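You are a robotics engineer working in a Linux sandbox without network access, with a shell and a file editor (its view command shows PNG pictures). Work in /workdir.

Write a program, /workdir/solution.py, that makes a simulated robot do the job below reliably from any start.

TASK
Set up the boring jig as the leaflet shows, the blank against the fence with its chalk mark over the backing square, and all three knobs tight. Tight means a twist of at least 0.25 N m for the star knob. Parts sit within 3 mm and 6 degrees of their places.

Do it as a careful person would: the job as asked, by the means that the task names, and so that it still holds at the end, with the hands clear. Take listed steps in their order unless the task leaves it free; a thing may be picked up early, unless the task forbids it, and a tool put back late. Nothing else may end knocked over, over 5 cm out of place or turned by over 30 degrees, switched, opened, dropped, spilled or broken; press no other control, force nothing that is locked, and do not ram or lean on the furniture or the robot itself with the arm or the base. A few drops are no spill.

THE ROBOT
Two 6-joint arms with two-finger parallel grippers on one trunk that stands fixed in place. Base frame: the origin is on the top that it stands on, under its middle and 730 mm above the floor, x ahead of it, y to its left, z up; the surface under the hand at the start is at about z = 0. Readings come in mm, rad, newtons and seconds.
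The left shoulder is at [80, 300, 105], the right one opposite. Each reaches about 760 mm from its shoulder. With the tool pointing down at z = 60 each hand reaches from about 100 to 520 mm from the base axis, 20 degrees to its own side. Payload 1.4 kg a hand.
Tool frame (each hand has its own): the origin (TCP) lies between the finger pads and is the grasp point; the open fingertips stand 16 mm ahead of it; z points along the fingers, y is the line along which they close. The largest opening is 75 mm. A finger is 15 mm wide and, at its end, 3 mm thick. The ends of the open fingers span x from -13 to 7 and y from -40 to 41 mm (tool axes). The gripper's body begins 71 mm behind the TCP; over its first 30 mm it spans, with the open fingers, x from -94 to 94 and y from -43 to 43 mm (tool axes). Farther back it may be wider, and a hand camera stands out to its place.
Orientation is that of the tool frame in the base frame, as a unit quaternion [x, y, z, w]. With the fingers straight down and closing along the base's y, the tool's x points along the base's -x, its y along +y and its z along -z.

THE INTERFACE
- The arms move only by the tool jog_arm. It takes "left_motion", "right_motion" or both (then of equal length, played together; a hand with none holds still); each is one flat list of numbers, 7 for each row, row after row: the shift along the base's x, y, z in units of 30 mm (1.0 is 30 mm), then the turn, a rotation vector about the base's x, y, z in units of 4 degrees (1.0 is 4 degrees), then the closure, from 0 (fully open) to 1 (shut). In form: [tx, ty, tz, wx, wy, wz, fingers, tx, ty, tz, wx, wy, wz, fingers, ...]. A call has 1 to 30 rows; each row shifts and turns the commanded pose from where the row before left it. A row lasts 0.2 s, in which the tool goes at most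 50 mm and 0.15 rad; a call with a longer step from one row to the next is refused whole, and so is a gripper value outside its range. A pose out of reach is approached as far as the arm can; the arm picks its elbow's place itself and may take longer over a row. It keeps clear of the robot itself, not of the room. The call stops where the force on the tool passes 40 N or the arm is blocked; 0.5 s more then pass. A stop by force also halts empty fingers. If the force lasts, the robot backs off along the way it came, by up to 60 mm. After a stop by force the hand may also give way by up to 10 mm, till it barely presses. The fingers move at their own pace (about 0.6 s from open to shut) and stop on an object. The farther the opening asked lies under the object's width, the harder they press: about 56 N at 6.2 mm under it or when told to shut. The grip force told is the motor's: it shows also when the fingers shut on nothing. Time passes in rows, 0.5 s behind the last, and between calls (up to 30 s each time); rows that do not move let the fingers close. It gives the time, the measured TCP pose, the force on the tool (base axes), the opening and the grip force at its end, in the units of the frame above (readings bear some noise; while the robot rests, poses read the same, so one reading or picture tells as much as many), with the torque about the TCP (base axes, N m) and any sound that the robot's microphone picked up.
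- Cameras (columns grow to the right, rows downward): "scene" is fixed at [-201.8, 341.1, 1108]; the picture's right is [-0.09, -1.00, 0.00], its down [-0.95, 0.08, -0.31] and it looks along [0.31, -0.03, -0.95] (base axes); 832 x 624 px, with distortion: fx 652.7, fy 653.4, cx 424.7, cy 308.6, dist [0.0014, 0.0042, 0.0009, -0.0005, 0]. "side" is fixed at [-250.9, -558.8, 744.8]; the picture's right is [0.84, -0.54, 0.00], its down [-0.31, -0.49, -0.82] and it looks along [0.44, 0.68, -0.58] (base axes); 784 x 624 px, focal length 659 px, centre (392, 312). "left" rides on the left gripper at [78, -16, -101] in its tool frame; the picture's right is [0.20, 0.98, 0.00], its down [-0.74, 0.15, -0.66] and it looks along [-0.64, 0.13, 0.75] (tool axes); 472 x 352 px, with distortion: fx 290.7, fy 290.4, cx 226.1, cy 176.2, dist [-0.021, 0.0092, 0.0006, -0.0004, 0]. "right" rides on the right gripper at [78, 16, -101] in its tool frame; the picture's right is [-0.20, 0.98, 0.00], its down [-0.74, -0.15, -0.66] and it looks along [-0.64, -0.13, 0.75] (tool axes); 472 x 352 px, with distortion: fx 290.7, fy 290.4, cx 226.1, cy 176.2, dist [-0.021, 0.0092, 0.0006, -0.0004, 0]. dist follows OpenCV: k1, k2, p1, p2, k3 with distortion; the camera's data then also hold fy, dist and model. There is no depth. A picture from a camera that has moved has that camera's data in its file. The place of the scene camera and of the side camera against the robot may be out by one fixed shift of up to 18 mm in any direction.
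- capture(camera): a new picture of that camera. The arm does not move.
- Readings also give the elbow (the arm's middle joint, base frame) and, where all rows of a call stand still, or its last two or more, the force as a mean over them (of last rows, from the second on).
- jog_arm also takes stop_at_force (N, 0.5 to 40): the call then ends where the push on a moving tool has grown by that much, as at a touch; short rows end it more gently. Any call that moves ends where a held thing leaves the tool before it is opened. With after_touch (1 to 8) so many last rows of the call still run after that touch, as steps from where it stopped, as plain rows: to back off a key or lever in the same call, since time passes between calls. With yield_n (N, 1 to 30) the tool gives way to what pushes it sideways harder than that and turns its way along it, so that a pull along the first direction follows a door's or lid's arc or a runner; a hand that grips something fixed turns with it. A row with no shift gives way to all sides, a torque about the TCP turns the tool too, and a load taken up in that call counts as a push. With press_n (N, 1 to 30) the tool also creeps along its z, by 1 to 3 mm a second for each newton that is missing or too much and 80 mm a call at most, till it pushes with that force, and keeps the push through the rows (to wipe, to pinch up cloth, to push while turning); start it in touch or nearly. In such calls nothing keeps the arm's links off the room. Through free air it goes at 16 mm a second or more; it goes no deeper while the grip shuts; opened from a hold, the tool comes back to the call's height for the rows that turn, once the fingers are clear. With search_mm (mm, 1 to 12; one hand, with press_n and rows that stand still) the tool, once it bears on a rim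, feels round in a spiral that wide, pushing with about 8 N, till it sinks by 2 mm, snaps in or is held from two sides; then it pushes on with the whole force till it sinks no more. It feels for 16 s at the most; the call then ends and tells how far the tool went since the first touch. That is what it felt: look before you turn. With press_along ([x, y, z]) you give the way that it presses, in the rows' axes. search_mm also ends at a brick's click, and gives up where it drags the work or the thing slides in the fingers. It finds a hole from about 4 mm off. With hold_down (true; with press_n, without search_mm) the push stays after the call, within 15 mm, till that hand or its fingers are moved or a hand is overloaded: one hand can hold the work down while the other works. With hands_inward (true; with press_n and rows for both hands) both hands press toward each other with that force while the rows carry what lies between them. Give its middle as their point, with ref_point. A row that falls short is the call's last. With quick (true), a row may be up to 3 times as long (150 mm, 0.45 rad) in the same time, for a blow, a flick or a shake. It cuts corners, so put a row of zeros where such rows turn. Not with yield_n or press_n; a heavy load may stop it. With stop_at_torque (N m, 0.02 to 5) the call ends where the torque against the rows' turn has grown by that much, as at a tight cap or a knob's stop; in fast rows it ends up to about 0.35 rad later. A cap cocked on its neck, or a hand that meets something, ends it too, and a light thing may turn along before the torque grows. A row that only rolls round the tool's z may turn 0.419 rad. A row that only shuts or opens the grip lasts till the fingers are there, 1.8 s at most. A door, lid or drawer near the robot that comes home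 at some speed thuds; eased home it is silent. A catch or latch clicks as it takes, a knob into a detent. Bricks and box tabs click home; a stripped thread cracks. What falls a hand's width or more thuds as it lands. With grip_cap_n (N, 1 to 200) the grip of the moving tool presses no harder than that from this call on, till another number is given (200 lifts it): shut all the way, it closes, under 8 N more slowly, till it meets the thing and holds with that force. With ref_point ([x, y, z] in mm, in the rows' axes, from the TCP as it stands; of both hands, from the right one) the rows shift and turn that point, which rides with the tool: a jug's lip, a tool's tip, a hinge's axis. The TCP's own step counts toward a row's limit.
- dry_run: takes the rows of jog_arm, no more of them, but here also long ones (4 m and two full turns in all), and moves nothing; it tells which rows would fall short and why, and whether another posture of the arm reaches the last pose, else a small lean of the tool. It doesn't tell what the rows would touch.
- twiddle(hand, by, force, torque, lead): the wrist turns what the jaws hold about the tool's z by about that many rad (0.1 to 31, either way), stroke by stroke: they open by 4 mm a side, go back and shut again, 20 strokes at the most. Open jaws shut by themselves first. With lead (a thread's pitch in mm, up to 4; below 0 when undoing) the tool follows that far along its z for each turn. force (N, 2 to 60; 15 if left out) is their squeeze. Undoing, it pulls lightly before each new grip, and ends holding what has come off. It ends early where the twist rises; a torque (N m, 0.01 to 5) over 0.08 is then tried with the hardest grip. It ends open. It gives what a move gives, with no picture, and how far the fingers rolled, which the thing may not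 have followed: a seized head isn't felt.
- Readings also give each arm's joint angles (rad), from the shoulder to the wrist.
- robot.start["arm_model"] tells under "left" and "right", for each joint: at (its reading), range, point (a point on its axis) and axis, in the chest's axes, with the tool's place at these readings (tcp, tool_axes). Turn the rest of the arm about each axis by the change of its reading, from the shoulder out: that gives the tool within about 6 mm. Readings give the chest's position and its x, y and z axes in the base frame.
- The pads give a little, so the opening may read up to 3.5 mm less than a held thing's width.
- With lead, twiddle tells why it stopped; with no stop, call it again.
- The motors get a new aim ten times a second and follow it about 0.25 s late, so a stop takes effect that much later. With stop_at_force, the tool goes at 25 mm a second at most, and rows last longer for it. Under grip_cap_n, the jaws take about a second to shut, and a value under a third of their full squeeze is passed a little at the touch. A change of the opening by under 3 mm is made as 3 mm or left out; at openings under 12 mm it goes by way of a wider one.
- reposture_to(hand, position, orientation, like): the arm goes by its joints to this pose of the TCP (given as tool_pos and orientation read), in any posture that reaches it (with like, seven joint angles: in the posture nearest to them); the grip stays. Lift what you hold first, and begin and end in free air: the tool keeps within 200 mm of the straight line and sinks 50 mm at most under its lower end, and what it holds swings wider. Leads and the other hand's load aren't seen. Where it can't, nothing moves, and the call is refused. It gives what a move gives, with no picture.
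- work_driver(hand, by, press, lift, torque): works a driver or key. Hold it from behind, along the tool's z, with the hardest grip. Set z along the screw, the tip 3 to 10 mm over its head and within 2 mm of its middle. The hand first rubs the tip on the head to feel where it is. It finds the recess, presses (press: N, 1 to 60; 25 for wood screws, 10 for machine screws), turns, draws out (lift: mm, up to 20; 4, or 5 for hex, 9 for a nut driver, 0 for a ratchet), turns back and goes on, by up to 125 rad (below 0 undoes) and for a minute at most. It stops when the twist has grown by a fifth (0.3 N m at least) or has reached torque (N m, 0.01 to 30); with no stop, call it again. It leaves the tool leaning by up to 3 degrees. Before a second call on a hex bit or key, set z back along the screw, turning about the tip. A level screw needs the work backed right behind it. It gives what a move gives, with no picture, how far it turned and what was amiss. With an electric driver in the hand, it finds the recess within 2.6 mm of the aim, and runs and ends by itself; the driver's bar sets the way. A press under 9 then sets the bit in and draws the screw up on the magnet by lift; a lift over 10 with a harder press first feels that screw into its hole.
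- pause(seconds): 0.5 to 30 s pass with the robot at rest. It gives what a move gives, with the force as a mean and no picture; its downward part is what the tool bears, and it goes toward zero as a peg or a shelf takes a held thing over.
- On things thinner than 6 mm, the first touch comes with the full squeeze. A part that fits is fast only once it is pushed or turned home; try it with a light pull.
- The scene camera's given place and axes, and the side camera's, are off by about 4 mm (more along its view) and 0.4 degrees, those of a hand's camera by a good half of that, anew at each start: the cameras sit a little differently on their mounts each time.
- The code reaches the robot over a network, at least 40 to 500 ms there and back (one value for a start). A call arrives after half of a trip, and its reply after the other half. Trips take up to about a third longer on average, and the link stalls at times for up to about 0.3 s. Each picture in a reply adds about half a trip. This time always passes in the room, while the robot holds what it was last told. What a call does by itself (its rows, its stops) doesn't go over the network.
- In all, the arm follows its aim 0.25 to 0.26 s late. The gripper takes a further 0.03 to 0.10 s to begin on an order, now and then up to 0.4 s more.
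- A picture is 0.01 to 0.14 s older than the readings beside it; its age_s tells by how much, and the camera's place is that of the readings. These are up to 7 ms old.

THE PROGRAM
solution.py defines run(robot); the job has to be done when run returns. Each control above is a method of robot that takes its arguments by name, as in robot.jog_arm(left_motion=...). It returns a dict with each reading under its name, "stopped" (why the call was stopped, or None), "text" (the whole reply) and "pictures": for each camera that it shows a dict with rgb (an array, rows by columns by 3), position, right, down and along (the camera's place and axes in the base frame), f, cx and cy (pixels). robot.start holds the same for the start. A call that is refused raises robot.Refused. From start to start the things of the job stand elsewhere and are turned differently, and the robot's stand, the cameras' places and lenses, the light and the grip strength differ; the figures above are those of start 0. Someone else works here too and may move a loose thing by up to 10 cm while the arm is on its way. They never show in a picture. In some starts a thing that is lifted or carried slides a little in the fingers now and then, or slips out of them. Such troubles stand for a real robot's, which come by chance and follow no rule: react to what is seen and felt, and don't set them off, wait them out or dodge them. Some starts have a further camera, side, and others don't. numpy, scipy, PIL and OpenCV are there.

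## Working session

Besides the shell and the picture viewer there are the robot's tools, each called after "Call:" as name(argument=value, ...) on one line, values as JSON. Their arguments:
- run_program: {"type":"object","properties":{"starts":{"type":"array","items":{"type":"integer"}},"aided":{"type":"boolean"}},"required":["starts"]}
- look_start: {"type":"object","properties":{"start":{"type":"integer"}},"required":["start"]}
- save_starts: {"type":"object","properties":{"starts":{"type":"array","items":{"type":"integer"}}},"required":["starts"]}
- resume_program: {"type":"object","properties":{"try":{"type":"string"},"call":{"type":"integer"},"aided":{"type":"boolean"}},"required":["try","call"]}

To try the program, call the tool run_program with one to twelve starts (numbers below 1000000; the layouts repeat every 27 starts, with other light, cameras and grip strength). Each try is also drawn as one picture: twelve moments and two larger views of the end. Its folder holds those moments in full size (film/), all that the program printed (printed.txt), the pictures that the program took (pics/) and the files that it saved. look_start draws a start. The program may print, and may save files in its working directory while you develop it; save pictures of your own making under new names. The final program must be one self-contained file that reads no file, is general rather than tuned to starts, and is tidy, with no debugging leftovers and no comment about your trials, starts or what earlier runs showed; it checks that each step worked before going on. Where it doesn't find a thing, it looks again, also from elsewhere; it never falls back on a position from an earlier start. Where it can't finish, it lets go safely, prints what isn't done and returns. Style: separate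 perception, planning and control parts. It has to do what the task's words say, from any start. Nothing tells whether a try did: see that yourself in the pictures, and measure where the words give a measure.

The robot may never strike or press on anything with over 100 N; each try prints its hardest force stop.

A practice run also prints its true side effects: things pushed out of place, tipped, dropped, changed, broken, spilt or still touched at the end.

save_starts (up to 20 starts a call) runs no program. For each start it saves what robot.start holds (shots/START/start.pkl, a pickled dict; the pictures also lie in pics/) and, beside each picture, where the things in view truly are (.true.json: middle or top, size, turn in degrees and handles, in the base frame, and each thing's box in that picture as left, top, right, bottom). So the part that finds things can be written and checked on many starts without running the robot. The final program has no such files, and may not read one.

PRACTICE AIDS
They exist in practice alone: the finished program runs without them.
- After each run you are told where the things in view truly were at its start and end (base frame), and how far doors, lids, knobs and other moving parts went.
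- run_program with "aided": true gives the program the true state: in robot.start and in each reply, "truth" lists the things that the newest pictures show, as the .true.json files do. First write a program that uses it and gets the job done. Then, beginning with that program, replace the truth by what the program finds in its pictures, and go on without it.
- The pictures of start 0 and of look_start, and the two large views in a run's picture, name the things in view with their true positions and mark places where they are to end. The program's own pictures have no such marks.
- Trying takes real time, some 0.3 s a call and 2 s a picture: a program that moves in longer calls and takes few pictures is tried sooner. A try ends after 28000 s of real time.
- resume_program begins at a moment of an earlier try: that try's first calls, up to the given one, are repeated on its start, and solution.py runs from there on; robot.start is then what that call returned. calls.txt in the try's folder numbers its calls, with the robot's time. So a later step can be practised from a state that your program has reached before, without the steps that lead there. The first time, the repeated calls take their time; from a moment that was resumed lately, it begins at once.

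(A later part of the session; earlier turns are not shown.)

```bash
cd /workdir; cat src/6_calibration.py src/7_eyes.py
```

```text
# ======================================================================================
# Perception: where the hand truly is
# ======================================================================================

FINGER_CORNERS = np.array([(5.8, 0.15, 16.45), (6.65, 2.65, 16.4), (6.85, 7.45, -11.25), (7, 23.75, -50.7),
                           (-5.6, -0.1, 15.35), (-45.3, 1.6, -31)])


def finger_outline(opening, origin):
    """The edges of the open fingers that their camera sees, as a shape about the given point of the tool."""
    marks = []
    for side in (1, -1):
        corners = FINGER_CORNERS * (1, side, 1) + (0, side * opening / 2, 0) - origin
        for a, b, start, end in ((1, 2, .12, .88), (2, 3, .12, .88), (0, 1, .2, .8), (4, 5, .06, .8), (0, 4, .25, .8)):
            edge = corners[b] - corners[a]
            marks.append(line_edges(corners[a] + start * edge, corners[a] + end * edge, 1))
    return Shape([], marks)


def camera_mount(shots):
    """The camera's true pose in the tool frame, from where the open fingers show in its pictures."""
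    mount = shots[0].mount
    fingers = finger_outline(np.mean([shot.opening for shot in shots]), mount[:3, 3])
    views = [View(shot.picture, mount) for shot in shots]
    origin = pose(at=mount[:3, 3])
    fits = [fit_shape(views, fingers, shifted(origin, mount[:3, :2] @ start), belief((.25,) * 3, (2.5,) * 3),
                      reaches=(8, 6, 4, 3, 2.5, 2.5), expected=origin)
            for start in ((0, 0), (3, 0), (-3, 0), (0, 3), (0, -3))]
    best = max(fits, key=lambda fit: fit.support)
    log('mount', best.support, show(inverse(origin) @ best.T))  #DEV
    return origin @ inverse(best.T) @ mount


@dataclass
class Shot:
    """A hand camera's picture with the arm's state at that time."""
    picture: dict
    joints: np.ndarray
    opening: float
    mount: np.ndarray


class ArmModel:
    """Maps joint readings to the true poses of the links, the tool and its camera.

    Its errors are: joint offsets, sag of four joints under the hand's weight, the tool's turn and shift
    on the wrist, and the shift of the whole arm.
    """
    SPREAD = np.r_[np.full(6, 2.5 * DEG), np.full(4, 0.004), np.full(3, 0.4 * DEG), np.full(3, 3.), np.full(3, 5.)]
    USUAL = np.r_[np.zeros(8), 0.006, 0.006, np.zeros(9)]
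    SWING_PLAY = 0.13 * DEG

    def __init__(self, sign):
        self.sign = sign
        self.errors = self.USUAL.copy()
        self.mount = None
        self.calibrated = False

    def bend(self, q, errors):
        """What the true joint angles exceed the readings by."""
        frames = link_frames(q, self.sign)
        weight = apply(frames[5], (10, 0, 80))
        axes = [frames[1][:3, 1], frames[2][:3, 1], frames[3][:3, 1], -self.sign * frames[4][:3, 0]]
        levers = [axis @ np.cross(weight - frame[:3, 3], -UP) for axis, frame in zip(axes, frames[1:5])]
        return errors[:6] + np.r_[0, errors[6:10] * (np.array(levers) - (300, 230, 0, 0)) / 100, 0]

    def frames(self, q, errors=None):
        errors = self.errors if errors is None else errors
        frames = [shifted(frame, errors[16:]) for frame in link_frames(q + self.bend(q, errors), self.sign)]
        return frames[:6] + [frames[6] @ pose(turn(errors[10:13]), errors[13:16])]

    def tool(self, q):
        return self.frames(q)[6]

    def joints_for(self, T):
        """The readings at which the tool truly is at T, or None if the arm cannot get there."""
        flange = shifted(T @ inverse(pose(turn(self.errors[10:13]), self.errors[13:16])), -self.errors[16:])
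        q = solve_joints(flange, self.sign)
        if joint_room(q) < -0.05:
            return None
        q = q - self.bend(q - self.errors[:6], self.errors)
        return q if joint_room(q) > 0.012 else None

    def calibrate(self, sightings, base, freedom):
        """Fits the errors to (joints, camera pose used, fit of the base) and gives the base's pose.

        The base lies level at its known height; freedom tells how well its x, y and yaw are known.
        """
        noise = np.diag(np.r_[np.full(3, 0.13 * DEG), np.full(3, 0.35)] ** 2)
        weights = [np.linalg.cholesky(np.linalg.inv(np.linalg.inv(fit.information + 1e-6 * np.eye(6)) + noise)).T
                   for _, _, fit in sightings]

        def base_at(x):
            return nudged(base, np.r_[0, 0, x[2], x[0], x[1], 0])

        def misfit(x):
            terms = [(x[3:] - self.USUAL) / self.SPREAD, x[:3] / freedom]
            for (q, used, fit), weight in zip(sightings, weights):
                camera = self.frames(q, x[3:])[6] @ self.mount
                terms.append(weight @ difference(used @ inverse(camera) @ base_at(x[:3]), fit.T))
            return np.concatenate(terms)

        scale = np.r_[freedom, self.SPREAD]
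        start = least_squares(misfit, np.r_[np.zeros(3), self.errors], x_scale=scale, max_nfev=6).x
        result = least_squares(misfit, start, x_scale=scale, loss="soft_l1", f_scale=2, max_nfev=10)
        self.errors = result.x[3:]
        log('calibrate', len(sightings), result.cost, np.degrees(self.errors[:6]), self.errors[6:10] * 1000, np.degrees(self.errors[10:13]), self.errors[13:])  #DEV
        return base_at(result.x[:3])
# ======================================================================================
# Perception: keeping the world up to date
# ======================================================================================

STOCK = {BOARD: 1, FENCE: 1, BLANK: 1, HOLDER: 1, BAR: 1, SQUARE: 1, HEEL: 1, KNOB: 3, PIN: 2, WASHER: 2}
LYING_FLAT = belief((.15, .15, 30), (30, 30, 1.5))
FACING_ROBOT = (-110 * DEG, -70 * DEG)


def yaw_of(T):
    return np.arctan2(T[1, 0], T[0, 0])


def levelled(T, z):
    return pose(rot_z(yaw_of(T)), (*T[:2, 3], z))


def detect(view, kind, centre, radius, count, others=(), floor=0., rest=0, yaws=None, prior=LYING_FLAT):
    """Sightings of a kind in one of its rests within a radius of a place, the best first."""
    found = []
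    rest = kind.rests[rest]
    for score, T in best_matches(view, kind, resting_poses(kind, rest, centre, floor, yaws), radius, count, others):
        if score > 0.25:
            near = (yaw_of(T) - 0.12, yaw_of(T) + 0.12) if kind.shape.radius > 40 and kind is not BLANK else yaws
            poses = resting_poses(kind, rest, T[:3, 3], floor, near)
            T = best_matches(view, kind, poses, 4 * search_cell(kind) + 6, 1, others)[0][1]
            found.append(confirm(view, kind, T, prior, others))
    return sorted(found, key=lambda sighting: -sighting.merit)


class Eyes:
    """Takes pictures and keeps the world in step with them."""

    def __init__(self, robot, arms, world):
        self.robot, self.arms, self.world = robot, arms, world
        self.fixed_cameras = [name for name in ("scene", "side") if name in robot.start["pictures"]]
        self.corrections = {}
        self.bench_colours = {}

    def picture(self, camera):
        return self.robot.capture(camera=camera)["pictures"][camera]

    def balance(self, camera, view):
        big = [solid for thing in self.world.things if thing.kind.shape.radius > 45 for solid in thing.solids()[:1]]
        colour = bench_colour(view, big + self.world.walls)
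        if colour is not None:
            self.bench_colours[camera] = colour
        view.bench_colour = self.bench_colours.get(camera, log_colour(view.tone).mean((0, 1)))

    def hide_arm(self, view, arm):
        frames, margin = arm.model.frames(arm.joints), 4 if arm.model.calibrated else 12
        view.hide_balls(arm_balls(frames, arm.sign), margin)
        view.hide_solids([solid.moved(frames[6]) for solid in finger_solids(arm.opening) + [PALM]], margin + 4)

    def fixed_view(self, camera, picture=None):
        picture = picture or self.picture(camera)
        view = View(picture, self.corrections.get(camera, np.eye(4)) @ camera_pose(picture))
        for arm in self.arms:
            self.hide_arm(view, arm)
        view.hide_solids(STAND, 8)
        self.balance(camera, view)
        return view

    def shot(self, arm):
        picture = self.picture(arm.side)
        return Shot(picture, arm.joints, arm.opening, inverse(arm.read_pose) @ camera_pose(picture))

    def hand_view(self, arm, shot=None):
        shot = shot or self.shot(arm)
        tool = arm.model.tool(shot.joints)
        view = View(shot.picture, tool @ arm.model.mount)
        view.hide_solids([solid.moved(tool) for solid in finger_solids(shot.opening) + [PALM]], 0.7)
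        view.hide_solids(STAND, 0)
        self.balance(arm.side, view)
        return view

    def register(self, camera, view, seen):
        """Corrects a fixed camera's pose so that the base seen in it falls on the known base."""
        correction = self.world.base.T @ inverse(seen)
        self.corrections[camera] = correction @ self.corrections.get(camera, np.eye(4))
        view.T = correction @ view.T

    def base_in(self, view, near=None):
        """The base as a fixed camera sees it, or None."""
        centre, radius = ((280, 150), (180, 600)) if near is None else (near[:3, 3], 45)
        found = detect(view, BASE, centre, radius, 5 if near is None else 1, self.world.fitted(), BASE_FEET,
                       yaws=FACING_ROBOT, prior=belief((.05, .05, 30), (30, 30, 10)))
        return found[0].T if found and found[0].merit > 0.6 and found[0].support > 0.45 else None

    def find_leaflet(self, views):
        base, others = self.world.base.T, self.world.base.solids()[:1]
        found = [sighting for view in views
                 for sighting in detect(view, LEAFLET, base[:3, 3] + (310, 0, 0), (80, 170), 4, others, LEAFLET_FOOT,
                                        1, FACING_ROBOT, belief((.05, .05, 30), (30, 30, 1)))]
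        best = max(found, key=lambda sighting: sighting.support * min(1, 0.5 + sighting.share), default=None)
        if best:
            log('leaflet', best.support, best.share, show(best.T))  #DEV
            self.world.things = [thing for thing in self.world.things if thing.kind is not LEAFLET]
            self.world.things.append(Thing(LEAFLET, best.T))

    def note(self, kind, sighting):
        """Enters a sighting as a new loose thing, or as news of one that was known there."""
        inner = np.ptp(kind.shape.corners[:, :2], axis=0).min()
        same = [thing for thing in self.world.things if thing.kind is kind and distance(thing.T, sighting.T) < 0.9 * inner]
        if any(thing.seat is not None or thing.merit > sighting.merit for thing in same):
            return
        thing = same[0] if same else Thing(kind, sighting.T)
        thing.T, thing.merit = sighting.T, sighting.merit
        self.world.things += [] if same else [thing]
        for spare in sorted(self.world.loose(kind), key=lambda thing: -thing.merit)[self.wanted(kind):]:
            self.world.forget(spare)
        self.world.forget_within(thing)

    def wanted(self, kind):
        return STOCK[kind] - sum(thing.kind is kind and thing.seat is not None for thing in self.world.things)

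    def missing(self):
        return [kind for kind in STOCK if len(self.world.loose(kind)) < self.wanted(kind)]

    def search_on(self, view, kind, floor, at, radius, count, rest=0, prior=LYING_FLAT, sought=None):
        """Sightings of a kind on the top at one height; what is known for sure is not taken for it."""
        world = self.world
        ground = BASE if floor > COLLAR_TOP else BOARD if floor > 0 else None
        sure = [thing for thing in world.things if thing is not sought and (
            thing.seat is not None or (thing.kind not in (ground, HOLDER) and thing.merit > 0.8
                                       and thing.kind.shape.radius > kind.shape.radius))]
        others = [solid for thing in sure if thing.seat is None or thing.kind is not SQUARE for solid in thing.solids()]
        if ground is BASE:
            view = view.without(world.jig())
        return [sighting for sighting in detect(view, kind, at, radius, count, others, floor, rest, prior=prior)
                if kind is BOARD or -3 < floor - world.floors(sighting.T[:3, 3], 5)[0] < 12
                or floor == 0 and len(world.floors(sighting.T[:3, 3], -5)) == 1]

    def scan(self, view, kinds, centre=None, radius=(310, 480), thorough=False):
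        """Looks all over a picture for things of some kinds; if thorough, in every rest and on every top."""
        world = self.world
        centre = world.base.T[:3, 3] + (0, 30, 0) if centre is None else centre
        for kind in kinds:
            boards = [board.T[:3, 3] for board in world.loose(BOARD)]
            places = [(0., centre, radius)] if thorough or kind is not WASHER else []
            places += [(COLLAR_TOP, at, 85) for at in boards if kind is WASHER]
            places += [(BOARD_TOP, at, 85) for at in boards if kind is KNOB or (thorough and kind.shape.radius < 70)]
            places += [(BASE_HEIGHT, world.base.T[:3, 3], (90, 150))] if thorough and kind not in (BOARD, HOLDER) else []
            for rest, place in itertools.product(range(len(kind.rests) if thorough else 1), places):
                for sighting in self.search_on(view, kind, *place, STOCK[kind] + 2, rest):
                    if sighting.merit > (0.6 if thorough else 0.45):
                        self.note(kind, sighting)

    def track_base(self, view, loosely=False, hidden_by=()):
        """Fits the base in a hand camera's picture, starting from where it was last."""
        world = self.world
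        others = world.solids(world.base) + list(hidden_by)
        level = levelled(world.base.T, BASE_HEIGHT)
        prior = belief((.25, .25, 2), (4, 4, .8))
        fit = fit_shape([view], BASE.shape, level, prior, others, (7, 5, 3, 2, 2))
        if fit.support < 0.5 or loosely:
            for sighting in detect(view, BASE, level[:3, 3], 110 if loosely else 30, 2, others, BASE_FEET,
                                   yaws=(yaw_of(level) - 0.3, yaw_of(level) + 0.3)):
                again = fit_shape([view], BASE.shape, sighting.T, prior, others, (7, 5, 3, 2, 2),
                                  levelled(sighting.T, BASE_HEIGHT))
                fit = max(fit, again, key=lambda f: f.support * min(1, f.count / 150))
        good = fit.support > 0.4 and fit.count > 60
        log('  base', good, fit.support, fit.count, np.r_[(fit.T - world.base.T)[:3, 3], np.degrees(turn_of(fit.T[:3, :3] @ rot_z(np.pi / 2)))])  #DEV
        if good:
            world.set_base(fit.T)
        return good

    def first_base_fit(self, view, rough):
        """Fits the base in the picture of a hand whose pose is still in doubt."""
        base, others = self.world.base.T, self.world.fitted()
        prior = belief((4, 4, 10), (40, 40, 20))
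        doubts = [(0, 0, 0)]
        if rough:
            doubts = itertools.product((0, -4 * DEG, 4 * DEG), (0, -4 * DEG, 4 * DEG), (0, -14, 14))
        fits, camera = [], view.T
        for roll, pitch, height in doubts:
            view.T = nudged(camera, np.array([roll, pitch, 0, 0, 0, height]))
            poses = resting_poses(BASE, BASE.rests[0], base[:3, 3], BASE_FEET, (yaw_of(base) - 0.1, yaw_of(base) + 0.1))
            T = best_matches(view, BASE, poses, 60 if rough else 24)[0][1]
            moved = [solid.moved(T @ inverse(base)) for solid in others]
            fit = fit_shape([view], BASE.shape, T, prior, moved, (12, 9, 6, 4, 3, 2, 2))
            fits.append((view.T, fit))
            if fit.support > 0.62 and fit.count > 200:
                break
        return max(fits, key=lambda pair: pair[1].support * min(1, pair[1].count / 200))

    def calibrate(self, arm, shots):
        """Fits an arm's model to its pictures of the base; tells whether enough of them showed it."""
        world = self.world
        first = not any(other.model.calibrated for other in self.arms)
        start = levelled(world.base.T, BASE_HEIGHT)
        freedom = np.array([8, 8, 0.5 * DEG]) if first else np.array([0.3, 0.3, 0.05 * DEG])
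        arm.model.mount = camera_mount(shots)
        sightings = {}
        for again in (False, True):
            for i, shot in enumerate(shots):
                if i not in sightings:
                    used, fit = self.first_base_fit(self.hand_view(arm, shot), len(sightings) < 2 and not again)
                    log('  calibration view', i, fit.support, fit.count, show(fit.T))  #DEV
                    if fit.support > 0.5 and fit.count > 100:
                        sightings[i] = (shot.joints, used, fit)
                        world.set_base(arm.model.calibrate(list(sightings.values()), start, freedom))
        keep('calibration_' + arm.side, [(q, used, fit.T, fit.information) for q, used, fit in sightings.values()], arm.model.mount, world.base.T)  #DEV
        correction = world.base.T @ inverse(start)
        for thing in world.things:
            if thing is not world.base and thing.seat is None:
                thing.T = correction @ thing.T
        self.corrections = {camera: correction @ T for camera, T in self.corrections.items()}
        arm.model.calibrated = len(sightings) >= 4
        return arm.model.calibrated

    def examine(self, view, thing, radius):
        """The best sighting of a loose thing near where it is thought to be, in any of its rests, or None."""
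        kind, at = thing.kind, thing.T[:3, 3]
        floors = self.world.floors(at, radius)
        if kind is WASHER and BOARD_TOP in np.round(floors):
            floors = [COLLAR_TOP] + floors
        found = []
        for rest in range(len(kind.rests)):
            for floor in floors:
                prior = belief((12, 12, 30), (30, 30, 2)) if kind is KNOB else LYING_FLAT
                found += self.search_on(view, kind, floor, at, radius, 1 if radius < 40 else 2, rest, prior, thing)
            found.sort(key=lambda sighting: -sighting.merit - 0.1 * (abs(sighting.T[2, 3] - at[2]) < 4))
            if found and found[0].merit > 0.85 and found[0].support > 0.6:
                break
        log('  examine', kind.name, np.array([(s.merit, s.support, s.contrast) for s in found[:2]]).ravel(), np.r_[difference(nearest_alike(kind, found[0].T, thing.T), thing.T)[3:], np.degrees(difference(nearest_alike(kind, found[0].T, thing.T), thing.T)[:3])] if found else '')  #DEV
        return found[0] if found and found[0].merit > 0.4 and found[0].support > 0.42 else None

    def in_hand(self, view, arm):
        """Fits the held thing: close to where it was in the fingers, unless the picture shows that it has slid."""
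        tool, shape = arm.tool, arm.load.kind.shape
        expected, axes = tool @ arm.held, tool[:3, :3]
        view = view.without(self.world.jig(), [solid.moved(expected) for solid in shape.solids])
        fit = fit_shape([view], shape, expected, belief((.3, .5, .3), (.5, .3, .4), axes), reaches=(4, 3, 2, 2))
        log('  in hand', fit.support, fit.count, axes.T @ difference(fit.T, expected)[3:], np.degrees(axes.T @ difference(fit.T, expected)[:3]))  #DEV
        if fit.support > 0.58 and distance(fit.T, expected) < 1:
            return fit

        def worth(option):
            return option.support * min(1, option.count / max(fit.count, 1))

        starts = [tool @ nudged(arm.held, np.array([0, tilt * DEG, 0, dx, 0, dz]))
                  for dx, dz, tilt in itertools.product((0, -4, 4), (0, -3, 3, 7), (0, -7, 7, -16, 16))]
        slid = max((fit_shape([view], shape, start, belief((.4, 5, .4), (2, .3, 2), axes), reaches=(6, 4, 2.5, 2, 2))
                    for start in starts), key=lambda option: worth(option) - 0.3 * np.linalg.norm(difference(option.T, expected)[:3]))
        log('  or slid', slid.support, slid.count, axes.T @ difference(slid.T, expected)[3:], np.degrees(axes.T @ difference(slid.T, expected)[:3]))  #DEV
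        return slid if worth(slid) > fit.support + 0.13 else fit

    def refine(self, view, thing, prior, start=None):
        """Fits a thing close to where it is thought to be."""
        others = [solid for other in self.world.things if other is not thing and other.kind is not BASE
                  and (other.kind is not WASHER or thing.kind is not FENCE) for solid in other.solids()]
        if thing.seat is not None and thing.kind in (SQUARE, PIN, HEEL):
            others.append(self.world.base.solids()[0].moved(pose(at=-UP * 0.5)))
        fit = fit_shape([view], thing.kind.shape, thing.T if start is None else start, prior, others, (6, 4, 3, 2, 2))
        log('  refine', thing.kind.name, fit.support, fit.count, np.r_[difference(fit.T, thing.T)[3:], np.degrees(difference(fit.T, thing.T)[:3])])  #DEV
        return fit
```

```bash
cd /workdir; cat src/8_planning.py
```

```text
# ======================================================================================
# Planning
# ======================================================================================

@dataclass(eq=False)
class Step:
    """One part to fit.

    seat: its pose in the base's frame. touch: how far above the seat it can first touch.
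    stops: the shifts from the seat at which the fingers may leave it, the best first.
    leeway: how far above its stop it may be let go.
    ground: what the fingers must clear there.
    """
    kind: Kind
    seat: np.ndarray
    touch: float
    where: str = ""
    stops: tuple = ((0, 0, 0),)
    leeway: float = 2.
    ground: list = field(default_factory=lambda: BASE.shape.solids)

    @property
    def name(self):
        return f"{self.where} {self.kind.name}".strip()


THREAD_LENGTH, THREAD_PITCH = 5.4, 1.25
LOOK_RISE = 13  # how far above its first touch a held part is looked at


def leaflet_steps():
    """The parts in the leaflet's order; the blank is first put down a finger's width short of the fence."""
    def pair(kind, places, z, touch, *rest):
        return [Step(kind, pose(at=(*place, z)), touch, where, *rest) for place, where in zip(places, ("left", "right"))]

    on_thread = (UP * THREAD_LENGTH,)
    return [Step(SQUARE, pose(at=(*POCKET, -6)), 12, ground=FINGER_NOTCHES + BASE.shape.solids[1:]),
            Step(FENCE, pose(at=(0, FENCE_STUDS[0][1], 15)), 40),
            *pair(WASHER, FENCE_STUDS, 31.5, 10, (UP * 3,), 4),
            *pair(KNOB, FENCE_STUDS, 45, 7, on_thread),
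            *pair(PIN, INNER_HOLES, 4, 14, (UP * 0, UP * 7), 3),
            Step(HEEL, pose(at=(*HEEL_POCKET, 9)), 4),
            Step(BLANK, pose(at=(5, 10.4, 11)), 22, stops=((0, -12, 0),)),
            Step(BAR, pose(rot_z(np.pi / 2), (*CLAMP_STUD, 29)), 21),
            Step(KNOB, pose(at=(*CLAMP_STUD, 48)), 7, "clamp", on_thread)]


def alike_poses(kind, T):
    """The poses in which a thing looks as it does at T."""
    count = kind.folds or 24
    flips = [np.eye(3)] if kind in (KNOB, PIN, BLANK) else [np.eye(3), rot_x(np.pi)]
    return [T @ pose(rot_z(2 * np.pi * k / count) @ flip) for flip in flips for k in range(count)]


def nearest_alike(kind, T, other):
    """Of the poses that look like T, the one that is turned the least against another."""
    T = max(alike_poses(kind, T), key=lambda option: np.trace(option[:3, :3].T @ other[:3, :3]))
    return T if kind.folds else pose(aligning(other[:3, 2], T[:3, 2]) @ other[:3, :3], T[:3, 3])


def tidied(kind, T):
    """The same placement, named so that the thing's z points up and a round thing's y lies level."""
    if kind not in (KNOB, PIN, BLANK) and T[2, 2] < -0.5:
        T = T @ pose(rot_x(np.pi))
    if not kind.folds:
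        T = T @ pose(rot_z(np.arctan2(T[2, 1], T[2, 0]) if abs(T[2, 2]) < 0.95 else -yaw_of(T)))
    return T


@dataclass(eq=False)
class Grasp:
    """The tool's pose in a thing's frame, the width it closes on and how much it is disliked."""
    T: np.ndarray
    width: float
    pitch: float
    cost: float


def make_grasps(widths, tips, pitches=(0, 12, -12, 24, -24, 35, -35, 45, -43), liked=0, shifts=(0,)):
    """Grasps from above: widths by yaw, the fingertips' heights in the thing, and leans toward the camera."""
    pinch, corners = np.array([-1, 0, 10.]), np.array([(7, 0, 16.4), (-5.6, 0, 16.4)])
    grasps = []
    for (yaw, width), (rank, tip), pitch, shift in itertools.product(widths.items(), enumerate(tips), pitches, shifts):
        R = rot_z(yaw * DEG) @ TOOL_DOWN @ rot_y(-pitch * DEG)
        height = tip - ((corners - pinch) @ R[2]).min()
        at = rot_z(yaw * DEG) @ (shift, 0, height) - R @ pinch
        grasps.append(Grasp(pose(R, at), width, pitch, abs(pitch - liked) / 20 + rank + abs(shift - shifts[0]) / 20))
    return grasps


def all_round(width, step=15):
    return dict.fromkeys(range(0, 360, step), width)


GRASPS = {
    SQUARE: make_grasps(all_round(50, 90), (-3,), shifts=(-2, 15, -15)),
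    FENCE: make_grasps(all_round(40, 180), (-8,), (0, 8, 16, 24, -12), liked=16, shifts=(8, 25, -15)),
    WASHER: make_grasps(all_round(24), (-3.5, -0.5)),
    KNOB: make_grasps({yaw: 38 if yaw % 60 == 0 else 42 for yaw in range(0, 360, 30)}, (0.5, 4)),
    PIN: make_grasps(all_round(20), (0, 4)),
    HEEL: make_grasps({0: 24, 90: 36, 180: 24, 270: 36}, (-4,)),
    BLANK: make_grasps(all_round(46, 180), (-4,), shifts=(0, 15, -15)),
    BAR: make_grasps(all_round(28, 180), (-4,)),
}


@dataclass
class Plan:
    """How one arm takes a thing to its stop, a pose in the base's frame at or near the step's seat."""
    arm: object
    grasp: Grasp
    opening: float
    step: Step
    stop: np.ndarray
    cost: float

    @property
    def depth(self):
        """How far the thing sinks from its first touch to the stop."""
        return self.step.touch - self.stop[2, 3] + self.step.seat[2, 3]


def pick_rise(thing, tool):
    """How far above its grasp the hand waits and looks."""
    top = apply(thing.T, thing.kind.shape.corners)[:, 2].max()
    return max(top + 14 - apply(tool, (0, 0, 16.4))[2], 26)


def ball_gap(a, b):
    return (np.linalg.norm(a[:, None, :3] - b[:, :3], axis=2) - a[:, 3:] - b[:, 3]).min()


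class Planner:
    """Chooses grasps, viewpoints and free paths."""

    def __init__(self, arms, world):
        self.arms, self.world = arms, world
        self.random = np.random.default_rng(0)

    def obstacles(self, *left_out):
        return self.world.solids(*left_out) + self.world.walls + STAND

    def clearance(self, arm, q, opening, solids, load=None, floor=0., other_arm=True):
        """The room left round an arm at the given joints; load is a set of points in the tool frame."""
        frames = arm.model.frames(q)
        spheres = arm_balls(frames, arm.sign)
        upper = len(LINK_BALLS[arm.sign][1])
        hand = [finger_points(opening)] + ([] if load is None else [load])
        hand = np.vstack([np.c_[points, np.zeros(len(points))] for points in hand]
                         + [np.c_[PALM_POINTS, np.full(len(PALM_POINTS), 5)]])
        hand[:, :3] = apply(frames[6], hand[:, :3])
        body = np.vstack([hand, spheres[upper:] + (0, 0, 0, 4)])
        points, radii = body[:, :3], body[:, 3]
        room = min((points[:, 2] - radii).min() - floor, 40)
        low, high = (points - radii[:, None]).min(0), (points + radii[:, None]).max(0)
        for solid in solids:
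            if max((solid.low - high).max(), (low - solid.high).max()) < room:
                room = min(room, (solid.gap(points) - radii).min())
        ends = np.vstack([hand[::7], spheres[-len(LINK_BALLS[arm.sign][6]):]])
        room = min(room, ball_gap(ends, spheres[:upper]))
        return min(room, self.apart(arm, q) - 10) if other_arm else room

    def apart(self, arm, q):
        """The gap between an arm at the given joints and the other arm."""
        other = self.other(arm)
        return ball_gap(self.arm_spheres(arm, q), self.arm_spheres(other, other.joints))

    def other(self, arm):
        return self.arms[1 - self.arms.index(arm)]

    @staticmethod
    def arm_spheres(arm, q):
        frames = arm.model.frames(q)
        hand = np.vstack([balls((-45, 0, -80), (-25, 0, -60), 80), balls((0, 0, -10), (0, 0, -10), 50)])
        return np.vstack([arm_balls(frames, arm.sign), np.c_[apply(frames[6], hand[:, :3]), hand[:, 3]]])

    # ---- paths

    def lifted(self, arm, q, height, load):
        """Joints that bring the lowest point of the hand and its load up to a height, leaning out if need be."""
        tool = arm.model.tool(q)
        points = np.vstack([finger_points(FULL_OPENING)[::5]] + ([] if load is None else [load]))
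        if apply(tool, points)[:, 2].min() >= height:
            return q
        across = np.cross(unit(np.r_[tool[:2, 3] - shoulder(arm.sign)[:2], 0]), UP)
        for lean, back in ((0, 0), (6, 0), (12, 0), (20, 0), (20, 30), (30, 60)):
            T = nudged(tool, np.r_[across * lean * DEG, back * np.cross(across, UP)])
            result = arm.model.joints_for(shifted(T, UP * (height - apply(T, points)[:, 2].min())))
            if result is not None:
                return result
        return None

    def route(self, arm, goal, opening, load=None, left_out=(), other_arm=True):
        """Joint waypoints of a free path from where the arm is to the goal, as low as may be, or None."""
        solids = self.obstacles(*left_out) + GUARDED
        margin = 12 if arm.model.calibrated else 30

        def room(q):
            return self.clearance(arm, q, opening, solids, load, other_arm=other_arm)

        def free(path):
            for a, b in zip(path, path[1:]):
                count = int(np.abs((b - a) * (500, 450, 330, 240, 170, 130)).sum() / 18) + 1
                need = min(margin, room(a) - 1.5, room(b) - 1.5)
                if any(room(a + (b - a) * k / count) < need for k in range(1, count)):
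                    return False
            return all(room(q) > min(margin, room(path[0]), room(path[-1])) - 1.5 for q in path[1:-1])

        start = arm.joints
        if distance(arm.tool, arm.model.tool(goal)) < 50 and free([start, goal]):
            return [goal]
        ends = []
        for height in (50, 72, 100, 125, 160)[0 if arm.model.calibrated else 2:]:
            a, b = self.lifted(arm, start, height, load), self.lifted(arm, goal, height, load)
            if a is not None and b is not None and free([start, a]) and free([b, goal]):
                ends.append((a, b))
                if free([a, b]):
                    return [a, b, goal]
        for attempt in range(120 if ends else 0):
            a, b = ends[-1 - attempt % min(len(ends), 2)]
            via = np.array([0, 0.05, 1.35, 1.45, np.pi / 2, 0]) + self.random.normal(size=6) * min(attempt / 60, 0.4)
            shares = self.random.random(2) if attempt else (0.5, 0.5)
            via[[0, 5]] += (a + (b - a) * shares[0])[0], (a + (b - a) * shares[1])[5]
            via = np.clip(via, JOINT_LOW + 0.05, JOINT_HIGH - 0.05)
            first, last = np.r_[a[0], via[1:]], np.r_[b[0], via[1:]]
            for path in ([a, via, b], [a, first, last, b]):
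                if min(room(q) for q in path[1:-1]) > margin and free(path):
                    return path + [goal]
        return None

    def parking(self, arm):
        """Joint poses in which an arm is drawn in and out of the way, the best first."""
        poses = [np.array([-swing * DEG, lift, elbow, 1.5, np.pi / 2, 0])
                 for swing in (50, 30, 10, -15, -40) for lift, elbow in ((-0.15, 1.6), (-0.5, 1.9))]
        solids = self.obstacles()
        return [q for q in poses if self.clearance(arm, q, FULL_OPENING, solids, other_arm=False) > 35]

    # ---- viewpoints

    def viewpoints(self, arm, point, ranges=(200, 250, 160), leans=(0, 18, -18, 35, -35), margin=15, left_out=()):
        """(cost, joints) from which the hand's camera has a point in plain view above the fingers."""
        mount = arm.model.mount
        sight = mount[:3, :3] @ unit(np.array([0, -0.3, 1]))
        solids, blockers = self.obstacles() + GUARDED, self.world.solids(*left_out) + STAND
        out = unit(np.r_[point[:2] - shoulder(arm.sign)[:2], 0])
        options = []
        for yaw, lean, length in itertools.product(np.arange(0, 360, 30) * DEG, leans, ranges):
            R = turn(np.cross(out, UP) * lean * DEG) @ rot_z(yaw) @ TOOL_DOWN
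            T = pose(R, point - R @ (mount[:3, 3] + length * sight))
            q = arm.model.joints_for(T)
            if q is not None and joint_room(q) > 0.03 and T[2, 3] > 55:
                slant = angle_between(R @ sight, -UP)
                options.append((abs(slant - 25 * DEG) * 2 + abs(length - ranges[0]) / 60 + abs(q[5]) * 0.25
                                + 0.15 * np.abs(q - arm.joints).sum(), q))
        for cost, q in sorted(options, key=lambda option: option[0]):
            eye = apply(arm.model.tool(q), mount[:3, 3])
            if (not any(solid.hides(eye, point[None], 1)[0] for solid in blockers)
                    and self.clearance(arm, q, FULL_OPENING, solids, other_arm=False) > margin):
                yield cost, q

    def calibration_poses(self, arm, count=9):
        """Joint poses that show the base and differ from each other as much as they can."""
        base = self.world.base
        options = [option for spot in ((-70, 0), (0, -10), (70, 0))
                   for option in self.viewpoints(arm, apply(base.T, (*spot, 0)), (220, 280), (0, 15, -15, 30, 45), 36,
                                                 self.world.things) if option[0] < 3.4 and option[1][1] > -0.7]
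        if not options:
            return []
        poses = np.array([q for _, q in sorted(options, key=lambda option: option[0])])
        scaled, chosen = poses * (2, 1.5, 1.5, 1.2, 2.5, 0.7), [0]
        while len(chosen) < min(count, len(poses)):
            chosen.append(np.linalg.norm(scaled[:, None] - scaled[chosen], axis=2).min(1).argmax())
        order = chosen[:1]
        while len(order) < len(chosen):
            order.append(min(set(chosen) - set(order), key=lambda i: np.abs(poses[i] - poses[order[-1]]).sum()))
        return list(poses[order])

    # ---- grasps

    def stance(self, arm, tool, rise):
        """The joints at a pose and above it, and a cost for being near their limits; None if out of reach."""
        low = arm.model.joints_for(tool)
        high = None if low is None else arm.model.joints_for(shifted(tool, UP * rise))
        if high is None:
            return None
        room = min(joint_room(low), joint_room(high))
        return None if room < 0.03 else (low, high, 4 * max(0.2 - room, 0) + 1.5 * max(0.7 - low[2], 0))

    def turning_range(self, arm, tool, centre, opening):
        """The widest span of turns about the upright through a point that the tool can make, as (from, to)."""
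        solids = self.obstacles()

        def possible(angle):
            stance = self.stance(arm, swung(tool, centre, angle), 14)
            return stance is not None and self.clearance(arm, stance[0], opening, solids, other_arm=False) > 3

        def limit(sign):
            return [0., *itertools.takewhile(possible, sign * np.arange(1, 24) * 10 * DEG)][-1]

        return limit(-1), limit(1)

    def placing(self, arm, goal, step):
        """The joints at and above a goal and the cost of putting a thing there; None if that cannot be done."""
        stance = self.stance(arm, goal, step.touch + LOOK_RISE) if goal[2, 2] < -0.55 else None
        if stance is None:
            return None
        low, high, cost = stance
        cost += max(self.world.base.solids()[0].gap(np.r_[apply(goal, (-60, 0, 20))[:2], 20]) + 20, 0) / 50
        cost += 2 * (1 + goal[2, 2]) + (0 if arm.model.calibrated else 3)
        if step.kind is KNOB and step.touch:
            if goal[2, 2] > -np.cos(15 * DEG):
                return None
            cost += 3 * max(0.6 - arm.sign * low[5], 0)  # the wrist needs room for the first turn
        return low, high, cost

    def transfer(self, thing, steps, suits=lambda plan: True):
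        """The best plan to take a thing to a stop of one of the steps with a single grasp, or None."""
        base, kind = self.world.base, thing.kind
        near = self.obstacles()
        far = self.obstacles(thing, base) + [solid.moved(base.T) for solid in steps[0].ground]
        stops = [(step, shifted(seat, shift), rank) for step in steps for seat in alike_poses(kind, step.seat)
                 for rank, shift in enumerate(step.stops)]
        targets = base.T @ np.array([stop for _, stop, _ in stops])
        options, placings = [], {}
        for arm, grasp in itertools.product(self.arms, GRASPS[kind]):
            tool = thing.T @ grasp.T
            pick = self.stance(arm, tool, pick_rise(thing, tool)) if tool[2, 2] < -0.55 else None
            for (step, stop, rank), goal in zip(stops, targets @ grasp.T) if pick else ():
                key = (arm.sign, (np.round(goal[:3], 2) + 0).tobytes())
                if key not in placings:
                    placings[key] = self.placing(arm, goal, step)
                if placings[key]:
                    low, _, awkward = placings[key]
                    cost = grasp.cost + pick[2] + awkward + rank + 2 * (1 + tool[2, 2]) + 0.1 * abs(pick[0][5] - low[5])
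                    options.append((cost, arm, grasp, pick, key, step, stop))
        best, rooms, allowed = None, {}, {}
        for cost, arm, grasp, pick, key, step, stop in sorted(options, key=lambda option: option[0]):
            if best and cost > best.cost - 0.2:
                break
            if (arm, grasp) not in rooms:
                rooms[arm, grasp] = self.pick_room(arm, grasp, pick, near)
            room, opening = rooms[arm, grasp]
            if room < 0.8:
                continue
            if key not in rooms:
                rooms[key] = min(self.clearance(arm, q, grasp.width + 5, far, other_arm=False) for q in placings[key][:2])
            plan = Plan(arm, grasp, opening, step, stop, cost + max(6 - room, 0) / 2 + max(4 - rooms[key], 0) / 2)
            if rooms[key] >= 0.8 and (best is None or plan.cost < best.cost) and suits(plan):
                if (arm, grasp) not in allowed:
                    allowed[arm, grasp] = self.guard_allows(arm, pick, opening)
                best = plan if allowed[arm, grasp] else best
        return best

    def next_move(self, thing, step):
        """The plan that seats a thing, or else one that lays it where a better grasp can follow; None if neither."""
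        direct = self.transfer(thing, [step])
        if direct and direct.cost < 7:
            return direct
        onward, start = {}, thing.T

        def leads_on(plan):
            if id(plan.step) not in onward:
                thing.T = self.world.base.T @ plan.step.seat
                onward[id(plan.step)] = self.transfer(thing, [step])
                thing.T = start
            return onward[id(plan.step)] is not None and (not direct or onward[id(plan.step)].cost < direct.cost - 2)

        stops = self.stopovers(thing)
        return (self.transfer(thing, stops, leads_on) if stops else None) or direct

    def pick_room(self, arm, grasp, stance, solids):
        """The room round the fingers at a grasp, with the opening that leaves the most."""
        return max((min(self.clearance(arm, q, opening, solids, floor=-3, other_arm=False) for q in stance[:2]), opening)
                   for opening in (grasp.width + 15, grasp.width + 9))

    def guard_allows(self, arm, stance, opening):
        """Whether the robot's own guard lets the hand come down to a stance."""
        low, high = stance[:2]
        room = self.clearance(arm, low, opening, GUARDED + MAST, floor=-100, other_arm=False)
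        return room > 20 or (room > -12 and arm.may_reach(high, low, opening))

    def shove(self, thing, length):
        """(arm, tool pose) from which shut fingers can push a thing on the base toward the fence, or None."""
        base, fingers = self.world.base.T, finger_points(0)
        solids, corners = self.obstacles(thing), apply(inverse(base) @ thing.T, thing.kind.shape.corners)
        options = []
        for arm, yaw, aside in itertools.product(self.arms, np.arange(-195, 16, 15) * DEG, (0, -10, -20)):
            tool = pose(rot_z(yaw) @ TOOL_DOWN, (0, 0, 24))
            points = apply(tool, fingers)
            x, y, _ = max(points[points[:, 2] < corners[:, 2].max()], key=lambda point: point[1])
            start = base @ shifted(tool, (corners[:, 0].mean() + aside - x, corners[:, 1].min() - 5 - y, 0))
            stances = [self.stance(arm, shifted(start, base[:3, 1] * along), 45) for along in (0, length + 12)]
            if all(stances) and arm.model.calibrated:
                room = min(self.clearance(arm, stance[0], 0, solids, other_arm=False) for stance in stances)
                if room > 3:
                    options.append((stances[0][2] - aside / 10 + abs(np.sin(yaw)) + max(7 - room, 0), arm, start))
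        return min(options, key=lambda option: option[0])[1:] if options else None

    def stopovers(self, thing):
        """Steps that put a thing down upright on the free front of the base, between two grasps."""
        kind, base = thing.kind, self.world.base
        others = [solid for solid in self.world.solids(thing, base) + base.solids()[1:] if solid.high[2] > BASE_HEIGHT + 3]
        seats = [pose(rot_z(yaw * DEG), (*spot, kind.rests[0][1]))
                 for spot in ((-85, -48), (103, -48)) for yaw in range(0, 360 // (kind.folds or 360), 30)]
        return [Step(kind, seat, 0, leeway=5) for seat in seats
                if all(solid.gap(apply(base.T @ seat, kind.points)).min() > 6 for solid in others)]
```

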